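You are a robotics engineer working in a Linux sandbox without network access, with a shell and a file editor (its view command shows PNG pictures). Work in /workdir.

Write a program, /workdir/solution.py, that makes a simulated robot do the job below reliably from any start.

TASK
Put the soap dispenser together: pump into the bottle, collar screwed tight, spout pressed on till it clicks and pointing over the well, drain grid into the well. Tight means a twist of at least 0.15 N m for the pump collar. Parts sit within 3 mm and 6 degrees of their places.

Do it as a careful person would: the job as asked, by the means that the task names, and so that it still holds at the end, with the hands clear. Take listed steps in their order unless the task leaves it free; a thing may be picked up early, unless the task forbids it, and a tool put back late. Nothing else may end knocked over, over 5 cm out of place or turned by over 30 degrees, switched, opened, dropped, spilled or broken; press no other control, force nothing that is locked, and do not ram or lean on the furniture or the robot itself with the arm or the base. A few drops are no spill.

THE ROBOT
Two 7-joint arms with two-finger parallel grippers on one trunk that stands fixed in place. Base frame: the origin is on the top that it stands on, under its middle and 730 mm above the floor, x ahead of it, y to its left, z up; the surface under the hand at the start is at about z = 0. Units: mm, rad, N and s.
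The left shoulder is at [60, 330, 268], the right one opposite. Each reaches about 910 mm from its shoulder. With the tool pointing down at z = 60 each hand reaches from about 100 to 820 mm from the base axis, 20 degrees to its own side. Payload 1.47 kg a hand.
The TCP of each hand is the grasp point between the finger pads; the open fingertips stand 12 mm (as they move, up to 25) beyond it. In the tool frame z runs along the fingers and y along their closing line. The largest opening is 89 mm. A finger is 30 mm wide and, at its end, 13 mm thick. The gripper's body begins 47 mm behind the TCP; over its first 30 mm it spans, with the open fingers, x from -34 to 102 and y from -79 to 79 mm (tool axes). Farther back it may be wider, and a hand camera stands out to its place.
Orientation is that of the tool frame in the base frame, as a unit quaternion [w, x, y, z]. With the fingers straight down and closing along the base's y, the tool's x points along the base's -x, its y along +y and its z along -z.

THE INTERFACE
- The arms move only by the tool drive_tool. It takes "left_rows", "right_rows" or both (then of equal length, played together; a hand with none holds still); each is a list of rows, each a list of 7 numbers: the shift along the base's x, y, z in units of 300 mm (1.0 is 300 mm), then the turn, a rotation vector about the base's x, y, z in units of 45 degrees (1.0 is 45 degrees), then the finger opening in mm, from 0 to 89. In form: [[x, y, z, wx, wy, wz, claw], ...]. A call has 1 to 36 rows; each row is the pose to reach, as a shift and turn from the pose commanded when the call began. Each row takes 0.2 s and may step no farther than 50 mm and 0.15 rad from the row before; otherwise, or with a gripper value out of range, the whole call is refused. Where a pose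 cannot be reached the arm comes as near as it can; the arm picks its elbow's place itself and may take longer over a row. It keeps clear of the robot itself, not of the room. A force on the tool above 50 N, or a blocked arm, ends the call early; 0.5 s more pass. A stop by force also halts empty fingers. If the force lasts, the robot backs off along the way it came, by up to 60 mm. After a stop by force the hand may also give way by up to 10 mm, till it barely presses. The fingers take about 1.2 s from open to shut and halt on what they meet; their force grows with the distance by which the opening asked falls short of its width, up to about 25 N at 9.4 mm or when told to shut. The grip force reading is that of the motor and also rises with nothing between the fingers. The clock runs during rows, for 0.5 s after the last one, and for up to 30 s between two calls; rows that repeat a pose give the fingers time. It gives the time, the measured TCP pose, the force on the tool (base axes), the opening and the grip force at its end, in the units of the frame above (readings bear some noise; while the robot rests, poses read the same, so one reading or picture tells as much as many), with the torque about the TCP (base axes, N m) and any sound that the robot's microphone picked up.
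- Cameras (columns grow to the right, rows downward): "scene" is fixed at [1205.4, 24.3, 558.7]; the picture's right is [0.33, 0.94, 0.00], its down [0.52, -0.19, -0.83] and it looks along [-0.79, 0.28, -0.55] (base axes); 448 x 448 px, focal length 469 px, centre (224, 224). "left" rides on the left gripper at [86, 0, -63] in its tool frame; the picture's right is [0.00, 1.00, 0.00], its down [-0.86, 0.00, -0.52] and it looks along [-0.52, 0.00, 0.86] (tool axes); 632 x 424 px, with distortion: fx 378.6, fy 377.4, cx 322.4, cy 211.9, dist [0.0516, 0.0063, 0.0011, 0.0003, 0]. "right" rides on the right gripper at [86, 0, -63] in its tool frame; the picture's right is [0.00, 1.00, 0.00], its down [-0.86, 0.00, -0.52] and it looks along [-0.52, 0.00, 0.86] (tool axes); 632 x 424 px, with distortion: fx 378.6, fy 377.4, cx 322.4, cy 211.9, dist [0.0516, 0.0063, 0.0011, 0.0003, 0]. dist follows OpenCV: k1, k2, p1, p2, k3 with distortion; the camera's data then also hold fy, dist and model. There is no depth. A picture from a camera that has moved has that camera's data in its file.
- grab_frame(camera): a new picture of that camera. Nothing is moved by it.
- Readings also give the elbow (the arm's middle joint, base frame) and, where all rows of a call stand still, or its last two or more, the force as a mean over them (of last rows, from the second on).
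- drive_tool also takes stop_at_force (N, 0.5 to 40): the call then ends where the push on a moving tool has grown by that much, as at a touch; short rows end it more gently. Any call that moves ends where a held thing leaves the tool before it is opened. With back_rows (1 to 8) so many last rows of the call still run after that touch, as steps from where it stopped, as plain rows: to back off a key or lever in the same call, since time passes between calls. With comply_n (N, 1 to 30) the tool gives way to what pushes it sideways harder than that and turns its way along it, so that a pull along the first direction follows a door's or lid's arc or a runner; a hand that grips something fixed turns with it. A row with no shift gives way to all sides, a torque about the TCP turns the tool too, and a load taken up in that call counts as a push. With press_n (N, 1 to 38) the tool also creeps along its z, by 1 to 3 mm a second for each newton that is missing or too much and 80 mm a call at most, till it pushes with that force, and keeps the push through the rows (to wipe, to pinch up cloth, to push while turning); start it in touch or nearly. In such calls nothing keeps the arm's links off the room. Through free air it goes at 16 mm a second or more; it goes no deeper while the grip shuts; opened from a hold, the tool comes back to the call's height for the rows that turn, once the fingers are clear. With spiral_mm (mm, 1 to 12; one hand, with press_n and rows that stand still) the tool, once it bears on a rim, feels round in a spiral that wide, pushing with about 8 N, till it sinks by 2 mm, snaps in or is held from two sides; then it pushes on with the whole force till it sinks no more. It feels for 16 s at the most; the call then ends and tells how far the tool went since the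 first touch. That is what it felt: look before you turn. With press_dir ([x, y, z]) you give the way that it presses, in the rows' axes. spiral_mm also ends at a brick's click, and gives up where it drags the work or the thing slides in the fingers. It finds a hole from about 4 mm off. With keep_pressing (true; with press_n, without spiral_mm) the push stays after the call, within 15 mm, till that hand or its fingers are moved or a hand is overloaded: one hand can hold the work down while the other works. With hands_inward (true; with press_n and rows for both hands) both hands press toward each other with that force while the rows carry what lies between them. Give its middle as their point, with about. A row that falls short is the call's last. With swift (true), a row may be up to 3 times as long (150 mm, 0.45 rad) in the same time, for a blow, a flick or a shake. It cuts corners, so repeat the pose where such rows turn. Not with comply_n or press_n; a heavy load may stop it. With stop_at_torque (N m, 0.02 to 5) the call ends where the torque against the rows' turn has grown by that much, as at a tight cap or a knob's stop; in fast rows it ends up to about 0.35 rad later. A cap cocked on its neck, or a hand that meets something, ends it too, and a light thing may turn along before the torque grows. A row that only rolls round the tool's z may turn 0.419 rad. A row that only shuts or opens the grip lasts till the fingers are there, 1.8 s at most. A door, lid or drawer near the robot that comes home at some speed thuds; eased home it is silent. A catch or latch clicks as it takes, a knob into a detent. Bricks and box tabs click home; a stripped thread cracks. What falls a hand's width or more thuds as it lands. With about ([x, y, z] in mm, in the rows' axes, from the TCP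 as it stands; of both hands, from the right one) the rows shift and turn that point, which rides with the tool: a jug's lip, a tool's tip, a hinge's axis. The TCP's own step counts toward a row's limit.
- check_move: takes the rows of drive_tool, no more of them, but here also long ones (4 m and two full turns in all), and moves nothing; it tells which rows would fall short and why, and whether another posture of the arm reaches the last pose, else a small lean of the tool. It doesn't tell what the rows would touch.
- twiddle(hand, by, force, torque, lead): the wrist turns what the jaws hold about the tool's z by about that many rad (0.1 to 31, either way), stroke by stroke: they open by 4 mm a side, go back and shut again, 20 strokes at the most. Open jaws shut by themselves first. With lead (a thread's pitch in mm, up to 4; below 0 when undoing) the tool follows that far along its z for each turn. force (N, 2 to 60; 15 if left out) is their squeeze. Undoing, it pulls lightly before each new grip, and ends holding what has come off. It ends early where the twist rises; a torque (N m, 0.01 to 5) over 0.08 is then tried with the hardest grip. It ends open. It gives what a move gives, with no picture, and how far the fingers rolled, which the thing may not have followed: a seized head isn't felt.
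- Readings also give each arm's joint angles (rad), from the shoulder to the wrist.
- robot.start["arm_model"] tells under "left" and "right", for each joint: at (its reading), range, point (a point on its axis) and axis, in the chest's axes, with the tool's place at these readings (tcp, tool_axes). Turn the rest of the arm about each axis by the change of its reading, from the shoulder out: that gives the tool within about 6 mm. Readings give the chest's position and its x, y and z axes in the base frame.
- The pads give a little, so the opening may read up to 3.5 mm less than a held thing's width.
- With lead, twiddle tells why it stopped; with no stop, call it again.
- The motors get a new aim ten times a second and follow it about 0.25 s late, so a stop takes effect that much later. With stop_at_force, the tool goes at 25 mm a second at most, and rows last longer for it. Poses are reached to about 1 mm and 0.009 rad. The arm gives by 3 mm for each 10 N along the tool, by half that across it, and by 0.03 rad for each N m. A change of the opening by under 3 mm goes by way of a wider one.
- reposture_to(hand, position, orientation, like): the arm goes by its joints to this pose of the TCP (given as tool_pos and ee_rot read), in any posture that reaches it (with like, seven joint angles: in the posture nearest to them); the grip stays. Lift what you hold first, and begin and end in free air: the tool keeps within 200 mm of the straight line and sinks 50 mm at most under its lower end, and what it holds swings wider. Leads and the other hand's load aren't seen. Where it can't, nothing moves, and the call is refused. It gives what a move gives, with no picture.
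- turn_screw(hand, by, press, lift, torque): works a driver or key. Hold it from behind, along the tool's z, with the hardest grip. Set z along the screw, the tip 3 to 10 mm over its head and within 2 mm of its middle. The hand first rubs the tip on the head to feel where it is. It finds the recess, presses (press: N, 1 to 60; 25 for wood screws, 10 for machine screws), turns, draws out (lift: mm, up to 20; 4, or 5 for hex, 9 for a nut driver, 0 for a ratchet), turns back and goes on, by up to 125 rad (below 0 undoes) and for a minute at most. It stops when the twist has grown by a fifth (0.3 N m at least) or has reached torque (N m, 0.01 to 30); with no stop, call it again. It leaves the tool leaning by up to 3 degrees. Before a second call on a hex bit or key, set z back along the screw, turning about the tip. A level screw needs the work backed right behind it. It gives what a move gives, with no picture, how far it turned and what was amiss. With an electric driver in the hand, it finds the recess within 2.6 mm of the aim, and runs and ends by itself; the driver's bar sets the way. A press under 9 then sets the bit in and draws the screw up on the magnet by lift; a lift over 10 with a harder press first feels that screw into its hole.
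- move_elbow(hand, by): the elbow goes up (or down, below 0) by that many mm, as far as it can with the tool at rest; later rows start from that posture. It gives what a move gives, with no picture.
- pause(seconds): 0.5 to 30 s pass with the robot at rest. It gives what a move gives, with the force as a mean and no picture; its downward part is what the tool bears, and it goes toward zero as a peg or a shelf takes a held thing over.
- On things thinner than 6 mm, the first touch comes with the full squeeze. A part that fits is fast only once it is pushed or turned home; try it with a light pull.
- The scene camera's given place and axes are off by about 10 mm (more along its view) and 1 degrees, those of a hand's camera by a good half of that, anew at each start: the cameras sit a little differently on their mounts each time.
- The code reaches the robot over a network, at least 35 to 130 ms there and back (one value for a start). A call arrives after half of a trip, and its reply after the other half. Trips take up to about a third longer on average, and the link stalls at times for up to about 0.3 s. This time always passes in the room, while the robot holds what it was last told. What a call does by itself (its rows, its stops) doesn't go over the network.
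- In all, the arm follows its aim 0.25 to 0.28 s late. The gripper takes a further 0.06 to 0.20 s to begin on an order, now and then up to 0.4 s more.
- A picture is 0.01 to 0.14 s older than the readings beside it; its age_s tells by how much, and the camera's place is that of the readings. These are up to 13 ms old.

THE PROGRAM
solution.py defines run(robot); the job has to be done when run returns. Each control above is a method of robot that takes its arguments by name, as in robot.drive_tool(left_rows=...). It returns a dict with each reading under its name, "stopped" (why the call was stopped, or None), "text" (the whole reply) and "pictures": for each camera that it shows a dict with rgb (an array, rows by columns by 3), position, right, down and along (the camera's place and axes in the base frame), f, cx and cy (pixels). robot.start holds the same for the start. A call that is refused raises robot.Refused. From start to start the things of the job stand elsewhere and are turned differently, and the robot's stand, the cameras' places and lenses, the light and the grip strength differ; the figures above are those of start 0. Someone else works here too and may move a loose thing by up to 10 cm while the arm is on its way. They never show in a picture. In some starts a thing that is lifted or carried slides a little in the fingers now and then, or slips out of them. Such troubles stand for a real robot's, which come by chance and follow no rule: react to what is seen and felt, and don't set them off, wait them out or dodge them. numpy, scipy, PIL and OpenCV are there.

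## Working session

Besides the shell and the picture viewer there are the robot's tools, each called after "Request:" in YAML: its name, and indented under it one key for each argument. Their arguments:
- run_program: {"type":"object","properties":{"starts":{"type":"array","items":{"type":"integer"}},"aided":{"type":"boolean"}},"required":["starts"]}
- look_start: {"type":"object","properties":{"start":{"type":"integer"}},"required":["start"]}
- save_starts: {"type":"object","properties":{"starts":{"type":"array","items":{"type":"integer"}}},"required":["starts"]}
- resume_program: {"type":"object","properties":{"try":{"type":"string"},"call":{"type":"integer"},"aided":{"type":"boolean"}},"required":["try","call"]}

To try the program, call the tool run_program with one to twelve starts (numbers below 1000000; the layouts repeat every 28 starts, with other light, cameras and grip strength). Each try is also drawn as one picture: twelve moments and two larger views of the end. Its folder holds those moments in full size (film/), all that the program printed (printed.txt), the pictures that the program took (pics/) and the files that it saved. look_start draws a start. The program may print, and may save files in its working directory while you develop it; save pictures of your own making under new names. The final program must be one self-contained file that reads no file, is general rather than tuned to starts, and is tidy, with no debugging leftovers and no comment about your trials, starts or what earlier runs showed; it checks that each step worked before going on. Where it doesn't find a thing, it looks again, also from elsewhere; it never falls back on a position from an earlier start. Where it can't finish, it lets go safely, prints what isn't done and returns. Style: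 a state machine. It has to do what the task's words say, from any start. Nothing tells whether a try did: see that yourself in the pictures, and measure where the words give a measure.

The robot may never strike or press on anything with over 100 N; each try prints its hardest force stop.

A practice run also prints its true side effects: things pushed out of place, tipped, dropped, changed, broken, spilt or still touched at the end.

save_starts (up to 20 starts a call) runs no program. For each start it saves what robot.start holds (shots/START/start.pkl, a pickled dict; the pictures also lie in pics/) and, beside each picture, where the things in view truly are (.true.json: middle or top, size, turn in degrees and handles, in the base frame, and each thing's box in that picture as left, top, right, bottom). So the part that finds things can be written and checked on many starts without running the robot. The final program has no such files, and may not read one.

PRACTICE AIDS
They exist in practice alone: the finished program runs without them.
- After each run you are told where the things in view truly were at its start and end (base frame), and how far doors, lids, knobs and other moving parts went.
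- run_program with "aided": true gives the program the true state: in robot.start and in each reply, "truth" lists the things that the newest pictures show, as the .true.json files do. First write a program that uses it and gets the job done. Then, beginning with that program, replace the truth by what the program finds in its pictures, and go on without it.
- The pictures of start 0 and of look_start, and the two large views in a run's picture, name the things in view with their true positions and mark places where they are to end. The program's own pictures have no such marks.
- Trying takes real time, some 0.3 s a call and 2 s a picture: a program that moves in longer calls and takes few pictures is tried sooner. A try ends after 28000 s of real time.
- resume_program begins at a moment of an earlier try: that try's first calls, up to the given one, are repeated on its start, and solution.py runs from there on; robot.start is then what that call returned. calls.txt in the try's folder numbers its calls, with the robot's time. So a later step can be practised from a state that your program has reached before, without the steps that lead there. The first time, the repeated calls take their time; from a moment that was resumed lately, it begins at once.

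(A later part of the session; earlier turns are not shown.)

Request:
run_program:
  starts: [4]
  aided: true

```text
start 4: the program ran to its end; ended at 26 s after 28 calls; force stops 0; side effects: none; picture: runs/004_start4/film.png
truly, at the start (base frame, mm): soap dispenser middle [605.0, 329.0, 53.0], turned 76.0 degrees; soap pump middle [636.0, 108.0, 73.0], turned 77.0 degrees; drain grid middle [750.0, 424.0, 17.0], turned 95.0 degrees; pump collar middle [649.0, 13.0, 9.0], turned 62.0 degrees; pump spout middle [735.0, 200.0, 12.0], turned 101.0 degrees; tea towel middle [452.0, -20.0, 3.0]; egg middle [418.0, 317.0, 26.0], turned 77.0 degrees; pump holder middle [636.0, 108.0, 48.0], turned 77.0 degrees; egg middle [418.0, 267.0, 26.0], turned 77.0 degrees; side plate middle [420.0, 300.0, 10.0], turned 90.0 degrees; measuring jug middle [200.0, -20.0, 73.0], turned -120.0 degrees; mug middle [170.0, 220.0, 48.0], turned -130.0 degrees; spray bottle middle [470.0, -360.0, 135.0], turned -150.0 degrees
truly, at the end (base frame, mm): soap dispenser middle [605.0, 329.0, 53.0], turned 76.0 degrees; soap pump middle [636.0, 108.0, 73.0], turned 77.0 degrees; drain grid middle [750.0, 424.0, 17.0], turned 95.0 degrees; pump collar middle [649.0, 13.0, 9.0], turned 62.0 degrees; pump spout middle [735.0, 200.0, 12.0], turned 101.0 degrees; pump holder middle [636.0, 108.0, 48.0], turned 77.0 degrees; spray bottle trigger middle [502.0, -341.0, 225.0], turned to -0.0 degrees (shut 0.0, open 20.0); tea towel middle [452.0, -20.0, 3.0]; spray bottle middle [470.0, -360.0, 135.0], turned -150.0 degrees; egg middle [418.0, 267.0, 26.0], turned 77.0 degrees; kitchen scale middle [240.0, -280.0, 9.0], turned -90.0 degrees; side plate middle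 [420.0, 300.0, 10.0], turned 90.0 degrees; measuring jug middle [200.0, -20.0, 73.0], turned -120.0 degrees; egg middle [418.0, 317.0, 26.0], turned 77.0 degrees
truly, parts that move: kitchen scale tare button slides from 0 (shut) to 2 (open) mm: -0 at the start, -0 to -0 on the way, -0 at the end; spray bottle trigger turns from 0 (shut) to 20 (open) degrees: -0 at the start, -0 to -0 on the way, -0 at the end
, 0.03, 0.01] gap 88.6 0.0 J [-1.267, -0.496, 1.388, 2.41, 0.808, 0.602, 2.697] None []
go [614.7 367.8 170. ] -> [615.7 368.1 169.7] ang 0.16 F [-0.5, 0.2, -0.5] T [-0.01, -0.01, 0.0] gap 88.6 0.0 J [-2.295, -0.658, 1.99, 1.733, 0.648, 1.192, 2.655] None []
go [654.7 367.8 170. ] -> [652.5 367.4 170.6] ang 0.21 F [0.1, -0.4, 0.6] T [0.0, -0.02, 0.0] gap 88.6 0.0 J [-2.677, -0.937, 2.159, 1.11, 0.646, 1.67, 2.754] None []
go [730. 424. 170.] -> [730.1 422.3 170.3] ang 0.41 F [-0.9, -0.4, -0.2] T [-0.05, 0.0, 0.02] gap 88.6 0.1 J [-2.749, -0.935, 2.178, 1.161, 0.778, 1.312, 2.66] None []
go [730. 424.  70.] -> [730.  424.4  69.6] ang 0.12 F [0.0, 0.3, 0.0] T [0.02, 0.0, 0.04] gap 88.6 0.0 J [-2.738, -1.042, 2.248, 1.278, 0.86, 1.114, 2.59] None []
go [730. 424. 170.] -> [728.9 423.7 170.1] ang 0.23 F [0.2, 0.0, 0.2] T [0.0, 0.02, 0.0] gap 88.6 0.2 J [-2.742, -0.923, 2.183, 1.185, 0.771, 1.292, 2.646] None []
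go [735. 200. 170.] -> [736.6 202.4 166.6] ang 0.36 F [0.7, 0.1, -0.2] T [-0.03, 0.02, 0.03] gap 88.6 0.1 J [-2.576, -1.066, 2.204, 0.846, 0.78, 1.503, 3.06] None []
go [735. 200. 150.] -> [735.2 199.2 153.1] ang 0.2 F [-0.4, -1.5, 1.1] T [0.09, 0.0, 0.0] gap 88.6 0.1 J [-2.548, -1.068, 2.201, 0.904, 0.794, 1.461, 3.042] None []
go [636. 108. 200.] -> [635.5 106.7 198.5] ang 0.11 F [-1.0, 0.6, -0.3] T [-0.03, 0.01, 0.01] gap 88.6 0.1 J [-2.019, -0.925, 1.883, 1.347, 0.869, 1.466, 3.061] None []
go [636. 108. 170.] -> [637.2 109.1 171. ] ang 0.0 F [0.4, 0.1, 0.5] T [0.0, 0.04, -0.04] gap 88.6 0.0 J [-2.012, -0.955, 1.897, 1.393, 0.899, 1.415, 3.039] None []
go [586. 108. 170.] -> [584.3 107.9 169. ] ang 0.51 F [0.1, 0.3, -1.4] T [0.01, 0.0, 0.03] gap 88.6 0.1 J [-1.403, -0.89, 1.669, 2.072, 1.107, 0.768, 2.885] None []
go [649.  13. 200.] -> [636.2  34.5 195.9] ang 5.28 F [-0.7, 0.7, 0.0] T [0.0, -0.01, 0.04] gap 88.6 0.1 J [-1.937, -1.454, 1.248, 1.264, 1.559, 1.82, 3.063] None []
go [649.   3.  60.] -> [636.4  30.6 183.5] ang 5.07 F [0.6, -0.3, -0.4] T [0.02, -0.02, -0.03] gap 88.6 0.1 J [-1.925, -1.438, 1.306, 1.267, 1.524, 1.775, 3.061] None []
go [649.  13. 220.] -> [635.1  30.  184.9] ang 5.07 F [-0.3, -0.1, -0.4] T [0.0, 0.02, -0.01] gap 88.6 0.0 J [-1.927, -1.456, 1.279, 1.269, 1.548, 1.796, 3.061] None []
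left hand would fall short: row 1 (row 1: joint 7 at its end (1 is at the shoulder); short by 204.0 mm and 0.087 rad; no clear posture reaches the last pose from here; it does with the tool turned by [0.0, -0.524, 0.0] rad about the base axes)
```

```bash
cd /workdir; ls -R runs/004_start4 | head -80; cat runs/004_start4/calls.txt | cut -c1-200; head -c 7000 runs/004_start4/printed.txt
```

```text
runs/004_start4:
calls.txt
collar0.pkl
film
film.png
grid0.pkl
neck0.pkl
neck1.pkl
over.pkl
pics
printed.txt
pump0.pkl
pump1.pkl
solution.py
spout0.pkl
well0.pkl
well1.pkl

runs/004_start4/film:
00_0s.png
01_0s.png
02_6s.png
03_6s.png
04_11s.png
05_11s.png
06_17s.png
07_17s.png
08_22s.png
09_22s.png
10_26s.png
11_26s.png

runs/004_start4/pics:
000_left.json
000_left.png
000_right.json
000_right.png
000_scene.json
000_scene.png
003_left.json
003_left.png
006_left.json
006_left.png
008_left.json
008_left.png
010_left.json
010_left.png
012_left.json
012_left.png
016_left.json
016_left.png
021_left.json
021_left.png
024_left.json
024_left.png
027_left.json
027_left.png
030_left.json
030_left.png
1 2.5 s drive_tool
2 4.5 s drive_tool
3 4.5 s grab_frame
4 6.0 s drive_tool
5 6.1 s grab_frame
6 7.3 s drive_tool
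7 7.4 s grab_frame
8 8.8 s drive_tool
9 8.9 s grab_frame
10 10.0 s drive_tool
11 10.1 s grab_frame
12 11.3 s drive_tool
13 12.5 s drive_tool
14 12.5 s grab_frame
15 13.8 s drive_tool
16 16.3 s drive_tool
17 17.0 s drive_tool
18 17.1 s grab_frame
19 19.2 s drive_tool
20 20.7 s drive_tool
21 20.7 s grab_frame
22 22.2 s drive_tool
23 22.3 s grab_frame
24 24.4 s drive_tool
25 25.2 s drive_tool
26 25.2 s grab_frame
27 26.0 s drive_tool
28 26.0 s check_move
[{'name': 'soap dispenser', 'centre': [605.0, 329.0, 53.0], 'size': [206.0, 90.0, 105.0], 'yaw': 76.0, 'tilt': 0, 'foot_top_z': [0.0, 105.0]}, {'name': 'soap pump', 'centre': [636.0, 108.0, 73.0], 'size': [26.0, 26.0, 133.0], 'yaw': 77.0, 'tilt': 0, 'foot_top_z': [6.0, 139.0]}, {'name': 'drain grid', 'centre': [750.0, 424.0, 17.0], 'size': [102.0, 64.0, 34.0], 'yaw': 95.0, 'tilt': 0, 'foot_top_z': [0.0, 34.0]}, {'name': 'pump collar', 'centre': [649.0, 13.0, 9.0], 'size': [36.0, 36.0, 17.0], 'yaw': 62.0, 'tilt': 0, 'foot_top_z': [0.0, 17.0]}, {'name': 'pump spout', 'centre': [735.0, 200.0, 12.0], 'size': [71.0, 26.0, 24.0], 'yaw': 101.0, 'tilt': 0, 'foot_top_z': [0.0, 24.0]}, {'name': 'tea towel', 'centre': [452.0, -20.0, 3.0], 'corners': [[335.0, 142.0, 1.0], [334.0, -185.0, 1.0], [562.0, -184.0, 2.0], [566.0, 147.0, 1.0]], 'top_z': 16.0}, {'name': 'egg', 'centre': [418.0, 317.0, 26.0], 'size': [43.0, 43.0, 57.0], 'yaw': 77.0, 'tilt': 94, 'foot_top_z': [-4.0, 56.0]}, {'name': 'pump holder', 'centre': [636.0, 108.0, 48.0], 'size': [60.0, 60.0, 96.0], 'yaw': 77.0, 'tilt': 0, 'foot_top_z': [0.0, 96.0]}, {'name': 'egg', 'centre': [418.0, 267.0, 26.0], 'size': [43.0, 43.0, 57.0], 'yaw': 77.0, 'tilt': 94, 'foot_top_z': [-4.0, 56.0]}, {'name': 'side plate', 'centre': [420.0, 300.0, 10.0], 'size': [200.0, 197.0, 20.0], 'yaw': 90.0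, 'tilt': 0, 'foot_top_z': [0.0, 20.0]}, {'name': 'measuring jug', 'centre': [200.0, -20.0, 73.0], 'size': [173.0, 120.0, 145.0], 'yaw': -120.0, 'tilt': 0, 'foot_top_z': [0.0, 145.0], 'handles': [[160.0, -90.0, 80.0]]}, {'name': 'mug', 'centre': [170.0, 220.0, 48.0], 'size': [116.0, 78.0, 95.0], 'yaw': -130.0, 'tilt': 0, 'foot_top_z': [0.0, 95.0], 'handles': [[135.0, 179.0, 56.0]]}, {'name': 'spray bottle', 'centre': [470.0, -360.0, 135.0], 'size': [111.0, 58.0, 270.0], 'yaw': -150.0, 'tilt': 0, 'foot_top_z': [0.0, 270.0]}]
go [ 400 -200  350] -> [ 401.5 -200.9  350.1] ang 0.0 F [0.1, 0.5, -0.4] T [0.01, 0.0, 0.0] gap 89.1 0.1 J [0.36, -0.379, 0.002, 2.066, 0.0, 1.456, -2.782] None []
go [560 250 280] -> [558.7 250.  282.1] ang 0.16 F [0.2, 0.5, 0.0] T [-0.06, -0.02, 0.05] gap 88.6 0.2 J [-1.761, -0.384, 1.716, 1.759, 0.389, 1.344, 3.018] None []
time: 4.5
left_tool_pos: [558.7, 250.0, 282.1]
left_ee_rot: [-0.001, -0.001, 1.0, 0.0]
left_contact_force: [0.2, 0.5, 0.0]
left_ft_torque: [-0.06, -0.02, 0.05]
left_finger_gap: 88.6
left_gripper_force: 0.2
left_joint angles: [-1.761, -0.384, 1.716, 1.759, 0.389, 1.344, 3.018]
left_elbow: [134.5, 221.7, 536.5]
right_tool_pos: [401.6, -200.8, 350.2]
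right_ee_rot: [0.0, 0.0, 1.0, 0.0]
right_contact_force: [0.1, -0.7, 0.3]
right_ft_torque: [0.0, 0.0, -0.02]
right_finger_gap: 89.1
right_gripper_force: 0.0
right_joint angles: [0.36, -0.38, 0.002, 2.066, 0.0, 1.454, -2.782]
right_elbow: [3.5, -352.4, 558.3]
left joints allow a turn about the tool's z of: [6.283, -0.349]
chest position: [0.1, 0.1, 268.0]
chest axes: [[1.0, 0.0, 0.0], [0.0, 1.0, 0.0], [0.0, 0.0, 1.0]]
dict_keys(['stopped', 'text', 'time', 'left_tool_pos', 'left_ee_rot', 'left_contact_force', 'left_ft_torque', 'left_finger_gap', 'left_gripper_force', 'left_joint angles', 'left_elbow', 'right_tool_pos', 'right_ee_rot', 'right_contact_force', 'right_ft_torque', 'right_finger_gap', 'right_gripper_force', 'right_joint angles', 'right_elbow', "left joints allow a turn about the tool's z of", 'chest position', 'chest axes', 'truth', 'pictures'])
taken
dict_keys(['stopped', 'text', 'taken', 'truth', 'pictures'])
go [591.  272.7 150. ] -> [592.9 272.1 149.4] ang 0.11 F [-0.8, 0.3, 0.1] T [-0.01, 0.0, 0.0] gap 88.6 0.1 J [-2.018, -0.682, 1.909, 1.848, 0.712, 1.147, 2.779] None []
go [531.  272.7 170. ] -> [531.2 273.7 168.8] ang 0.2 F [-0.5, -0.1, 0.0] T [0.04, 0.03, 0.01] gap 88.6 0.0 J [-1.267, -0.496, 1.388, 2.41, 0.808, 0.602, 2.697] None []
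go [614.7 367.8 170. ] -> [615.7 368.1 169.7] ang 0.16 F [-0.5, 0.2, -0.5] T [-0.01, -0.01, 0.0] gap 88.6 0.0 J [-2.295, -0.658, 1.99, 1.733, 0.648, 1.192, 2.655] None []
go [654.7 367.8 170. ] -> [652.5 367.4 170.6] ang 0.21 F [0.1, -0.4, 0.6] T [0.0, -0.02, 0.0] gap 88.6 0.0 J [-2.677, -0.937, 2.159, 1.11, 0.646, 1.67, 2.754] None []
go [730. 424. 170.] -> [730.1 422.3 170.3] ang 0.41 F [-0.9, -0.4, -0.2] T [-0.05, 0.0, 0.02] gap 88.6 0.1 J [-2.749, -0.935, 2.178, 1.161, 0.778, 1.312, 2.66] None []
go [730. 424.  70.] -> [730.  424.4  69.6] ang 0.12 F [0.0, 0.3, 0.0] T [0.02, 0.0, 0.04] gap 88.6 0.0 J [-2.738, -1.042, 2.248, 1.278, 0.86, 1.114, 2.59] None []
go [730. 424. 170.] -> [728.9 423.7 170.1] ang 0.23 F [0.2, 0.0, 0.2] T [0.0, 0.02, 0.0] gap 88.6 0.2 J [-2.742, -0.923, 2.183, 1.185, 0.771, 1.292, 2.646] None []
go [735. 200. 170.] -> [736.6 202.4 166.6] ang 0.36 F [0.7, 0.1, -0.2] T [-0.03, 0.02, 0.03] gap 88.6 0.1 J [-2.576, -1.066, 2.204, 0.846, 0.78, 1.503, 3.06] None []
go [735. 200. 150.] -> [735.2 199.2 153.1] ang 0.2 F [-0.4, -1.5, 1.1] T [0.09, 0.0, 0.0] gap 88.6 0.1 J [-2.548, -1.068, 2.201, 0.904, 0.794, 1.461, 3.042] None []
go [636. 108. 200.] -> [635.5 106.7 198.5] ang 0.11 F [-1.0, 0.6, -0.3] T [-0.03, 0.01, 0.01] gap 88.6 0.1 J [-2.019, -0.925, 1.883, 1.347, 0.869, 1.466, 3.061] None []
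go [636. 108. 170.] -> [637.2 109.1 171. ] ang 0.0 F [0.4, 0.1, 0.5] T [0.0, 0.04, -0.04] gap 88.6 0.0 J [-2.012, -0.955, 1.897, 1.393, 0.899, 1.415, 3.039] None []
go [586. 108. 170.] -> [584.3 107.9 169. ] ang 0.51 F [0.1, 0.3, -1.4] T [0.01, 0.0, 0.03] gap 88.6 0.1 J [-1.403, -0.89, 1.669, 2.072, 1.107, 0.768, 2.885] None []
go [649.  13. 200.] -> [636.2  34.5 195.9] ang 5.28 F [-0.7, 0.7, 0.0] T [0.0, -0.01, 0.04] gap 88.6 0.1 J [-1.937, -1.454, 1.248, 1.264, 1.559, 1.82, 3.063] None []
go [649.   3.  60.] -> [636.4  30.6 183.5] ang 5.07 F [0.6, -0.3, -0.4] T [0.02, -0.02, -0.03] gap 88.6 0.1 J [-1.925, -1.438, 1.306, 1.267, 1.524, 1.775, 3.061] None []
go [649.  13. 220.] -> [635.1  30.  184.9] ang 5.07 F [-0.3, -0.1, -0.4] T [0.0, 0.02, -0.01] gap 88.6 0.0 J [-1.927, -1.456, 1.279, 1.269, 1.548, 1.796, 3.061] None []
left hand would fall short: row 1 (row 1: joint 7 at its end (1 is at the shoulder); short by 204.0 mm and 0.087 rad; no clear posture reaches the last pose from here; it does with the tool turned by [0.0, -0.524, 0.0] rad about the base axes)
```

View /workdir/runs/004_start4/film.png

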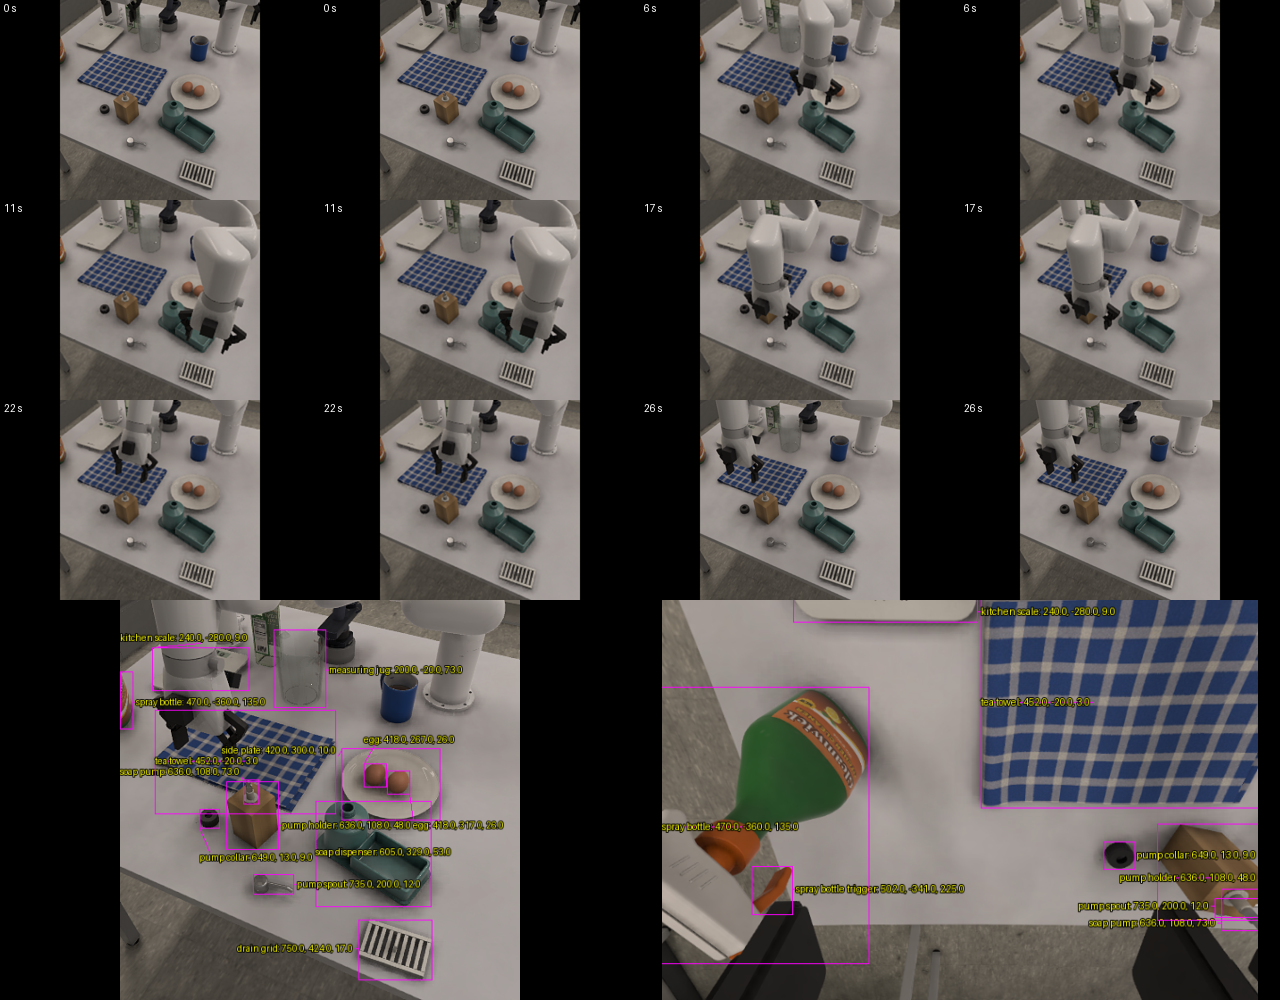

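```bash
cd /workdir; cat > dev/mont.py <<'E'
import sys,pickle,numpy as np
from PIL import Image,ImageDraw
def load(f):
    if f.endswith('.pkl'):
        d=pickle.load(open(f,'rb')); d=d.get('pictures',d)
        if 'rgb' not in d: d=list(d.values())[0]
        return Image.fromarray(d['rgb'])
    return Image.open(f).convert('RGB')
out,cols=sys.argv[1],int(sys.argv[2]); fs=sys.argv[3:]
ims=[load(f) for f in fs]; W=max(i.width for i in ims);H=max(i.height for i in ims)
M=Image.new('RGB',(W*cols,H*((len(ims)+cols-1)//cols)))
for k,(i,f) in enumerate(zip(ims,fs)):
    M.paste(i,(W*(k%cols),H*(k//cols))); ImageDraw.Draw(M).text((W*(k%cols)+3,H*(k//cols)+3),'/'.join(f.split('/')[-3:]),fill=(255,255,0))
M.save(out)
E
cd runs/004_start4; python3 ../../dev/mont.py ../../dev/a.png 3 over.pkl neck0.pkl neck1.pkl well0.pkl well1.pkl grid0.pkl spout0.pkl pump0.pkl pump1.pkl
```

```text
(no output)
```

View /workdir/dev/a.png

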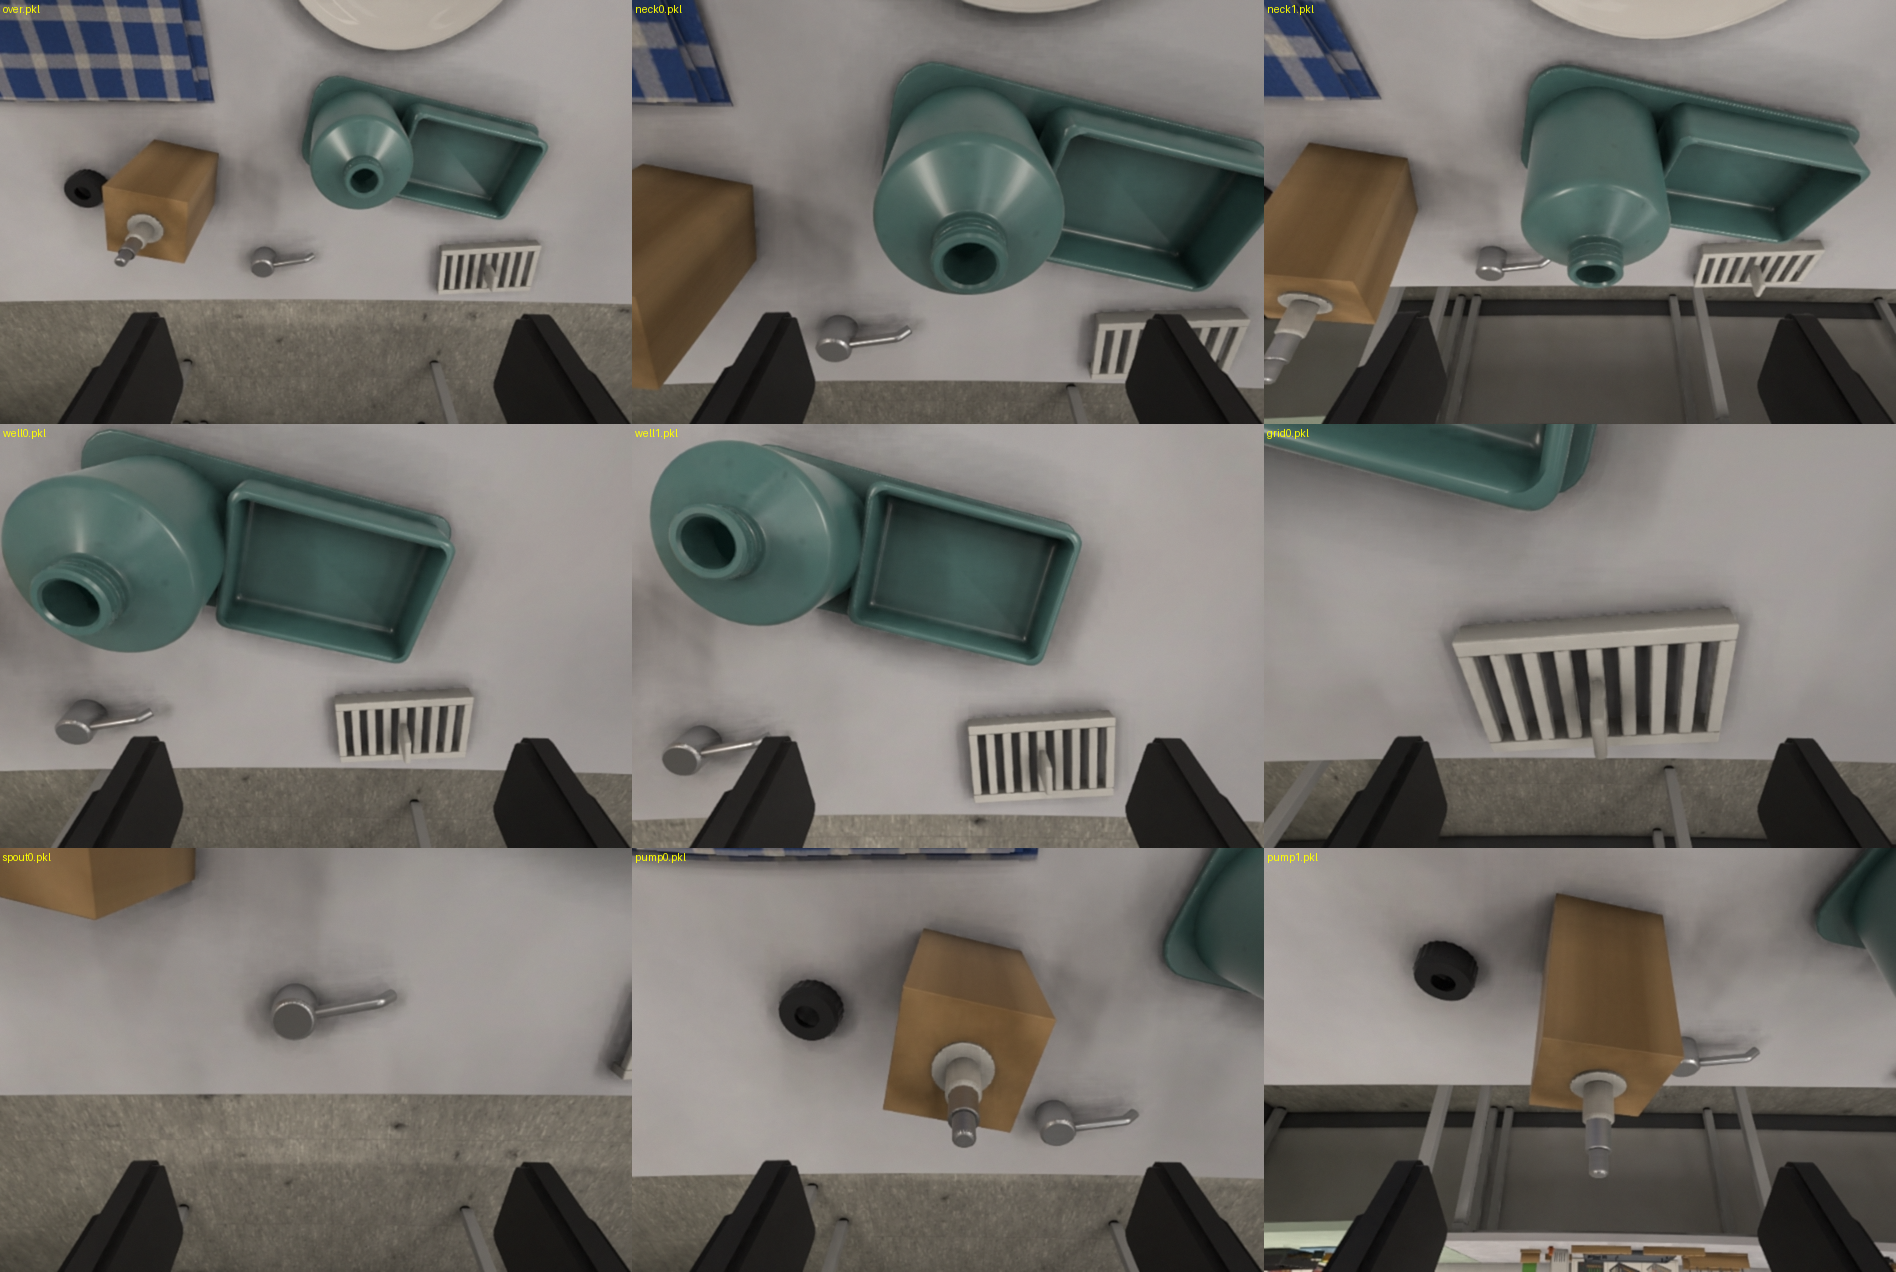

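```bash
cd /workdir; cat > dev/t1.py <<'E'
import pickle,numpy as np
from scipy.spatial.transform import Rotation as Rot
def qrot(q): return Rot.from_quat([q[1],q[2],q[3],q[0]])
np.set_printoptions(precision=4,suppress=True)
for s in range(0,28,3):
    d=pickle.load(open(f'shots/{s}/start.pkl','rb'))
    for h in ['left']:
        p=d['pictures'][h]; R=qrot(d[h+'_ee_rot']).as_matrix(); t=np.array(d[h+'_tool_pos'])
        print(s,h,R.T@(p['position']-t),R.T@p['right'],R.T@p['along'],p['f'],p['fy'],p['cx'],p['cy'],p['dist'],p['rgb'].shape, np.array(d['arm_model'][h]['tcp'])+d['chest position']-t)
E
python3 dev/t1.py
cat > dev/base.py <<'E'
import numpy as np, cv2, pickle
from scipy.spatial.transform import Rotation as Rot
np.set_printoptions(precision=2,suppress=True,linewidth=200)
def qrot(q): return Rot.from_quat([q[1],q[2],q[3],q[0]])
def rotq(R):
    q=R.as_quat(); return [float(q[3]),float(q[0]),float(q[1]),float(q[2])]
DOWN=Rot.from_quat([0,1,0,0])
def ori(yaw=0,lean=0):
    """yaw: direction of the camera side; lean>0: fingers point toward the camera side"""
    return Rot.from_euler('z',yaw+180,degrees=True)*Rot.from_euler('y',lean,degrees=True)*DOWN
class Arm:
    def __init__(s,robot,hand='left'):
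        s.r=robot; s.h=hand; s.take(robot.start); s.gap=89.; s.n=0; s.truth={}
        s.upd(robot.start); s.sync()
    def sync(s): s.cp=s.p.copy(); s.cR=s.R
    def upd(s,rep):
        for t in rep.get('truth',[]) or []:
            s.truth[t['name']]=t
    def take(s,rep):
        s.rep=rep; s.p=np.array(rep[s.h+'_tool_pos'],float); s.R=qrot(rep[s.h+'_ee_rot'])
    def rows(s,p,R,gap,step=40,astep=.12,hold=0):
        d=np.array(p,float)-s.cp; w=(R*s.cR.inv()).as_rotvec()
        n=max(1,int(np.ceil(max(np.linalg.norm(d)/step,np.linalg.norm(w)/astep))))
        rows=[[*map(float,d*k/n/300),*map(float,w*k/n/(np.pi/4)),float(gap)] for k in range(1,n+1)]
        return rows+[rows[-1]]*hold
    def show(s,tag,rep):
        extra=[l for l in rep['text'].split('\n') if not l.startswith(('left_','right_','chest','time','left joints'))]
        print(tag,'t',rep['time'],'p',s.p,'err',s.p-s.cp,'ang',round(np.degrees((s.cR*s.R.inv()).magnitude()),2),'F',rep[s.h+'_contact_force'],'T',rep[s.h+'_ft_torque'],'gap',rep[s.h+'_finger_gap'],rep[s.h+'_gripper_force'],'J',np.array(rep[s.h+'_joint angles']),rep['stopped'] or '',extra or '')
    def go(s,p=None,R=None,gap=None,step=40,astep=.12,hold=0,tag='go',**kw):
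        p=s.cp if p is None else np.array(p,float); R=s.cR if R is None else R
        if gap is not None: s.gap=gap
        rep=s.r.drive_tool(**{s.h+'_rows':s.rows(p,R,s.gap,step,astep,hold)},**kw)
        s.take(rep); s.upd(rep); s.cp=p; s.cR=R
        s.show(tag,rep)
        if rep['stopped'] or 'press_n' in kw: s.sync()
        return rep
    def repo(s,p,R,like=None):
        kw={'like':like} if like is not None else {}
        rep=s.r.reposture_to(hand=s.h,position=[float(x) for x in p],orientation=rotq(R),**kw)
        s.take(rep); s.cp=np.array(p,float); s.cR=R; s.show('repo',rep)
    def call(s,name,**kw):
        rep=getattr(s.r,name)(**kw); s.take(rep); s.upd(rep); s.show(name,rep); return rep
    def shot(s,name,cam=None):
        rep=s.r.grab_frame(camera=cam or s.h); s.upd(rep)
        d=dict(rep['pictures'][cam or s.h]); d['rep']={k:v for k,v in s.rep.items() if k!='pictures'}; d['truth']=rep.get('truth')
        pickle.dump(d,open(name+'.pkl','wb'))
        return rep
    def view(s,target,yaw,lean,dist,off=0):
        R=ori(yaw,lean); cam=np.array([86,0,-63.]); al=np.array([-.516,0,.856]); dn=np.array([-.856,0,-.516])
        return np.array(target,float)-R.apply(cam+al*dist+dn*off),R
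E
cat dev/base.py > solution.py; cat >> solution.py <<'E'
def run(robot):
    a=Arm(robot)
    T=dict(a.truth)
    c=lambda n:np.array(T[n]['centre'],float)
    b=Arm(robot,'right')
    b.go([380,-200,400])
    a.repo([560,300,280],ori(0,15),[0,.3,0,1.5,0,1.2,0])
    a.go(hold=2); a.shot('o0')
    d=c('soap dispenser'); y=np.radians(T['soap dispenser']['yaw']); u=np.array([np.cos(y),np.sin(y),0])
    k=0
    for yaw,lean,dist in [(0,15,240),(-45,0,230),(-90,0,230),(-135,10,230),(-180,-10,240),(-180,20,220),(-90,25,210),(0,25,220),(45,0,230),(90,0,230),(130,10,230)]:
        p,R=a.view(d+[0,0,10],yaw,lean,dist,-20); p[2]=max(p[2],170)
        a.go(p,R,hold=3,astep=.14); a.shot('d%d'%k); k+=1
    for g in [70,50,36,26,12,0]:
        a.go(gap=g,hold=3); a.shot('f%d'%g)
    a.go(gap=89)
    a.go([600,250,230],ori(0,10),astep=.14)
    k=0
    for yaw,lean,dist in [(0,10,150),(-90,0,150),(-170,-10,150),(-170,-40,150)]:
        p,R=a.view(c('soap pump')+[0,0,30],yaw,lean,dist,-20); p[2]=max(p[2],175)
        a.go(p,R,hold=3,astep=.14); a.shot('p%d'%k); k+=1
    a.go([600,250,230],ori(-90,0),astep=.14)
    k=0
    for yaw,lean,dist in [(0,20,170),(-90,0,170),(-170,-10,170)]:
        p,R=a.view(c('drain grid'),yaw,lean,dist,-20)
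        a.go(p+[0,0,100],R,astep=.14)
        a.go(p,R,hold=3,astep=.14); a.shot('g%d'%k); k+=1
        a.go(p+[0,0,100],R,astep=.14)
E
```

```text
0 left [ 86.    0.1 -64. ] [0.001  1.     0.0004] [-0.5163  0.0002  0.8564] 378.6 377.4 322.4 211.9 [0.0516 0.0063 0.0011 0.0003 0.    ] (424, 632, 3) [-0.1 -0.1  0. ]
3 left [ 86.5  -0.4 -64.2] [0.0008 1.     0.    ] [-0.5176  0.0004  0.8556] 378.6 377.4 322.4 211.9 [0.0516 0.0063 0.0011 0.0003 0.    ] (424, 632, 3) [-0.1  0.   0.1]
6 left [ 85.7  -0.4 -63.9] [ 0.0022  1.     -0.0012] [-0.5171  0.0022  0.8559] 378.6 377.4 322.4 211.9 [0.0516 0.0063 0.0011 0.0003 0.    ] (424, 632, 3) [ 0.3 -0.3  0.1]
9 left [ 86.5   0.2 -64. ] [ 0.002   1.     -0.0009] [-0.5178  0.0018  0.8555] 378.6 377.4 322.4 211.9 [0.0516 0.0063 0.0011 0.0003 0.    ] (424, 632, 3) [ 0.3 -0.2  0.1]
12 left [ 86.2   0.2 -63.7] [-0.0003  1.     -0.0012] [-0.5168  0.001   0.8561] 378.6 377.4 322.4 211.9 [0.0516 0.0063 0.0011 0.0003 0.    ] (424, 632, 3) [ 0.1 -0.5 -0.1]
15 left [ 86.3  -0.4 -63.9] [0.0003 1.     0.0011] [-0.5171 -0.0008  0.8559] 378.6 377.4 322.4 211.9 [0.0516 0.0063 0.0011 0.0003 0.    ] (424, 632, 3) [ 0.1  0.3 -0.1]
18 left [ 85.9  -0.5 -63.9] [ 0.0019  1.     -0.0013] [-0.5171  0.002   0.8559] 378.6 377.4 322.4 211.9 [0.0516 0.0063 0.0011 0.0003 0.    ] (424, 632, 3) [ 0.  -0.2 -0.1]
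21 left [ 86.3   0.5 -64.4] [ 0.0005  1.     -0.0015] [-0.5173  0.0016  0.8558] 378.6 377.4 322.4 211.9 [0.0516 0.0063 0.0011 0.0003 0.    ] (424, 632, 3) [ 0.1 -0.4  0. ]
24 left [ 86.4  -0.2 -64. ] [-0.0004  1.     -0.0003] [-0.5167  0.      0.8562] 378.6 377.4 322.4 211.9 [0.0516 0.0063 0.0011 0.0003 0.    ] (424, 632, 3) [ 0.3  0.  -0.1]
27 left [ 86.2   0.1 -64.2] [0.0021 1.     0.0011] [-0.5166  0.0001  0.8562] 378.6 377.4 322.4 211.9 [0.0516 0.0063 0.0011 0.0003 0.    ] (424, 632, 3) [ 0.3 -0.2  0.2]
```

Request:
run_program:
  starts: [4]
  aided: true

```text
start 4: the program ran to its end; ended at 85 s after 61 calls; force stops 0; side effects: none; picture: runs/005_start4/film.png
truly, at the start (base frame, mm): soap dispenser middle [605.0, 329.0, 53.0], turned 76.0 degrees; soap pump middle [636.0, 108.0, 73.0], turned 77.0 degrees; drain grid middle [750.0, 424.0, 17.0], turned 95.0 degrees; pump collar middle [649.0, 13.0, 9.0], turned 62.0 degrees; pump spout middle [735.0, 200.0, 12.0], turned 101.0 degrees; tea towel middle [452.0, -20.0, 3.0]; egg middle [418.0, 317.0, 26.0], turned 77.0 degrees; pump holder middle [636.0, 108.0, 48.0], turned 77.0 degrees; egg middle [418.0, 267.0, 26.0], turned 77.0 degrees; side plate middle [420.0, 300.0, 10.0], turned 90.0 degrees; measuring jug middle [200.0, -20.0, 73.0], turned -120.0 degrees; mug middle [170.0, 220.0, 48.0], turned -130.0 degrees; spray bottle middle [470.0, -360.0, 135.0], turned -150.0 degrees
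truly, at the end (base frame, mm): soap dispenser middle [605.0, 329.0, 53.0], turned 76.0 degrees; soap pump middle [636.0, 108.0, 73.0], turned 77.0 degrees; drain grid middle [750.0, 424.0, 17.0], turned 95.0 degrees; pump collar middle [649.0, 13.0, 9.0], turned 62.0 degrees; pump spout middle [735.0, 200.0, 12.0], turned 101.0 degrees; spray bottle trigger middle [502.0, -341.0, 225.0], turned to -0.0 degrees (shut 0.0, open 20.0); spray bottle middle [470.0, -360.0, 135.0], turned -150.0 degrees; pump holder middle [636.0, 108.0, 48.0], turned 77.0 degrees; side plate middle [420.0, 300.0, 10.0], turned 90.0 degrees; egg middle [418.0, 267.0, 26.0], turned 77.0 degrees; measuring jug middle [200.0, -20.0, 73.0], turned -120.0 degrees; kitchen scale middle [240.0, -280.0, 9.0], turned -90.0 degrees; tea towel middle [452.0, -20.0, 3.0]
truly, parts that move: spray bottle trigger turns from 0 (shut) to 20 (open) degrees: -0 at the start, -0 to -0 on the way, -0 at the end
  0.04]  
go t 55.2 p [597.  106.9 174.8] err [-0.52 -1.1  -0.2 ] ang 0.12 F [-0.3, -0.2, 0.1] T [0.01, 0.04, -0.01] gap 88.9 0.0 J [-2.1  -0.39  2.44  1.84  0.25  0.84  0.24]  
go t 58.8 p [635.8 133.5 178.7] err [-0.2  -0.22 -0.02] ang 0.16 F [-0.1, 0.3, -0.4] T [-0.01, 0.05, 0.02] gap 88.9 0.1 J [-2.41 -0.56  2.61  1.49  0.3   1.17 -1.42]  
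go t 62.2 p [648.5 110.1 182.9] err [ 0.5  -0.02  0.86] ang 0.28 F [0.0, 0.1, 0.4] T [0.01, 0.01, 0.02] gap 88.9 0.0 J [-2.38 -0.51  2.67  1.59  0.17  0.95 -2.69]  
go t 64.2 p [607.6 103.8 177.7] err [0.13 0.83 0.16] ang 0.24 F [0.2, -0.9, 0.4] T [-0.03, 0.0, 0.0] gap 88.9 0.2 J [-1.74 -0.36  2.13  2.18 -0.52  0.23 -1.98]  
go t 67.0 p [600.8 248.9 230.1] err [ 0.8 -1.1  0.1] ang 0.28 F [-0.3, 0.1, -0.1] T [-0.01, -0.04, -0.02] gap 88.9 0.2 J [-2.22 -0.39  2.22  1.7   0.33  1.22 -1.64]  
go t 69.9 p [704.6 423.  199. ] err [ 0.82 -1.    0.03] ang 0.26 F [0.4, 0.0, 0.1] T [0.0, 0.02, 0.02] gap 88.9 0.0 J [-2.47 -0.68  2.08  1.66  0.86  0.9  -0.67]  
go t 71.6 p [704.2 424.1  97.7] err [ 0.42  0.1  -1.27] ang 0.23 F [-0.1, -0.8, 0.2] T [-0.01, -0.01, 0.04] gap 88.9 0.1 J [-2.55 -0.8   2.24  1.72  1.03  0.72 -0.78]  
go t 73.0 p [702.9 424.6 199.5] err [-0.88  0.6   0.53] ang 0.23 F [-0.2, -0.1, 0.0] T [-0.01, 0.02, -0.03] gap 88.9 0.0 J [-2.46 -0.68  2.06  1.66  0.87  0.9  -0.67]  
go t 76.1 p [748.5 439.3 209.1] err [-1.5  -0.1  -0.74] ang 2.48 F [0.3, -1.2, 0.7] T [0.0, -0.02, 0.03] gap 88.9 0.0 J [-3.07 -1.21  1.87  0.46  1.15  1.76 -1.9 ]  
go t 77.9 p [748.2 439.  109.1] err [-1.8  -0.4  -0.74] ang 2.52 F [0.1, -0.5, 0.0] T [-0.02, -0.01, -0.01] gap 88.9 0.0 J [-2.83 -1.28  1.86  0.88  1.18  1.53 -2.05]  
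go t 79.2 p [748.7 438.  208.6] err [-1.3  -1.4  -1.24] ang 2.66 F [-0.5, 0.0, -0.4] T [-0.01, 0.01, 0.0] gap 88.9 0.1 J [-3.05 -1.2   1.87  0.48  1.14  1.75 -1.9 ]  
go t 82.0 p [747.2 423.1 211.6] err [-1.86 -0.73  0.5 ] ang 9.1 F [-0.1, 0.2, -0.4] T [-0.03, 0.0, -0.01] gap 88.9 0.1 J [-3.06 -0.73  2.79  1.13  0.24  1.17 -3.06]  ['left hand out of reach, approached as far as the arm can: row 11 (row 11: joint 1, 7 at its end (1 is at the shoulder); short by 0.0 mm and 0.122 rad)']
go t 83.9 p [745.8 420.7 110.9] err [-3.26 -3.13 -0.2 ] ang 9.28 F [-0.6, 0.2, -0.1] T [0.03, -0.01, -0.01] gap 88.9 0.0 J [-3.06 -0.79  2.83  1.31  0.25  0.92 -3.06]  
go t 85.1 p [746.9 420.2 211. ] err [-2.16 -3.63 -0.1 ] ang 8.87 F [-0.2, 0.1, -0.1] T [0.01, 0.01, 0.0] gap 88.9 0.0 J [-3.05 -0.72  2.77  1.14  0.26  1.16 -3.06]
```

```bash
cd /workdir/runs/005_start4; head -8 printed.txt; python3 ../../dev/mont.py ../../dev/a.png 3 o0.pkl d0.pkl d2.pkl d5.pkl d8.pkl f26.pkl p0.pkl p3.pkl g0.pkl
```

```text
go t 2.7 p [ 380.4 -201.5  399. ] err [ 0.4 -1.5 -1. ] ang 0.0 F [0.4, 0.6, -0.2] T [0.0, 0.03, 0.0] gap 89.1 0.1 J [ 0.38 -0.41  0.    1.95  0.    1.6  -2.76]  ["right joints allow a turn about the tool's z of: [6.283, -0.349]"]
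repo t 6.4 p [560.  299.8 279.9] err [ 0.  -0.2 -0.1] ang 0.37 F [-0.1, -0.7, 1.3] T [0.04, 0.02, -0.04] gap 88.6 0.0 J [-0.01 -0.11  0.08  2.09 -0.02  0.9   0.08]  
go t 7.5 p [559.8 300.1 280. ] err [-0.2  0.1  0. ] ang 0.41 F [-0.8, 0.5, 0.0] T [-0.02, -0.02, 0.01] gap 88.6 0.2 J [-0.01 -0.11  0.08  2.09 -0.01  0.9   0.08]  
go t 9.1 p [588.8 329.3 217. ] err [3.32 0.3  1.08] ang 0.17 F [0.8, 0.2, 0.1] T [0.02, 0.0, -0.02] gap 88.6 0.1 J [-0.04  0.04  0.04  2.12 -0.    0.73  0.  ]  
go t 11.5 p [616.2 318.7 207.2] err [0.2 0.7 0. ] ang 0.16 F [0.1, 0.6, -0.2] T [-0.01, 0.03, 0.01] gap 88.6 0.1 J [-0.07  0.3   0.1   1.71 -0.03  1.12 -0.75]  
go t 13.9 p [606.  313.3 207.4] err [ 1.   -0.14  0.2 ] ang 0.16 F [0.2, 0.7, 0.2] T [0.03, 0.03, -0.01] gap 88.6 0.1 J [-0.14  0.28  0.19  1.76 -0.06  1.11 -1.5 ]  
go t 16.3 p [611.5 335.9 208.2] err [-0.37  0.03  0.49] ang 0.21 F [0.4, 0.7, 0.0] T [0.0, 0.04, -0.01] gap 88.6 0.1 J [-0.24  0.4   0.23  1.56  0.04  1.32 -2.4 ]  
go t 20.0 p [557.7 328.2 209.1] err [-0.37 -0.8  -0.74] ang 0.13 F [0.6, 0.1, -0.9] T [0.02, 0.0, 0.02] gap 88.6 0.1 J [-1.46  0.67  1.68  2.1  -0.82  1.08 -2.56]  
```

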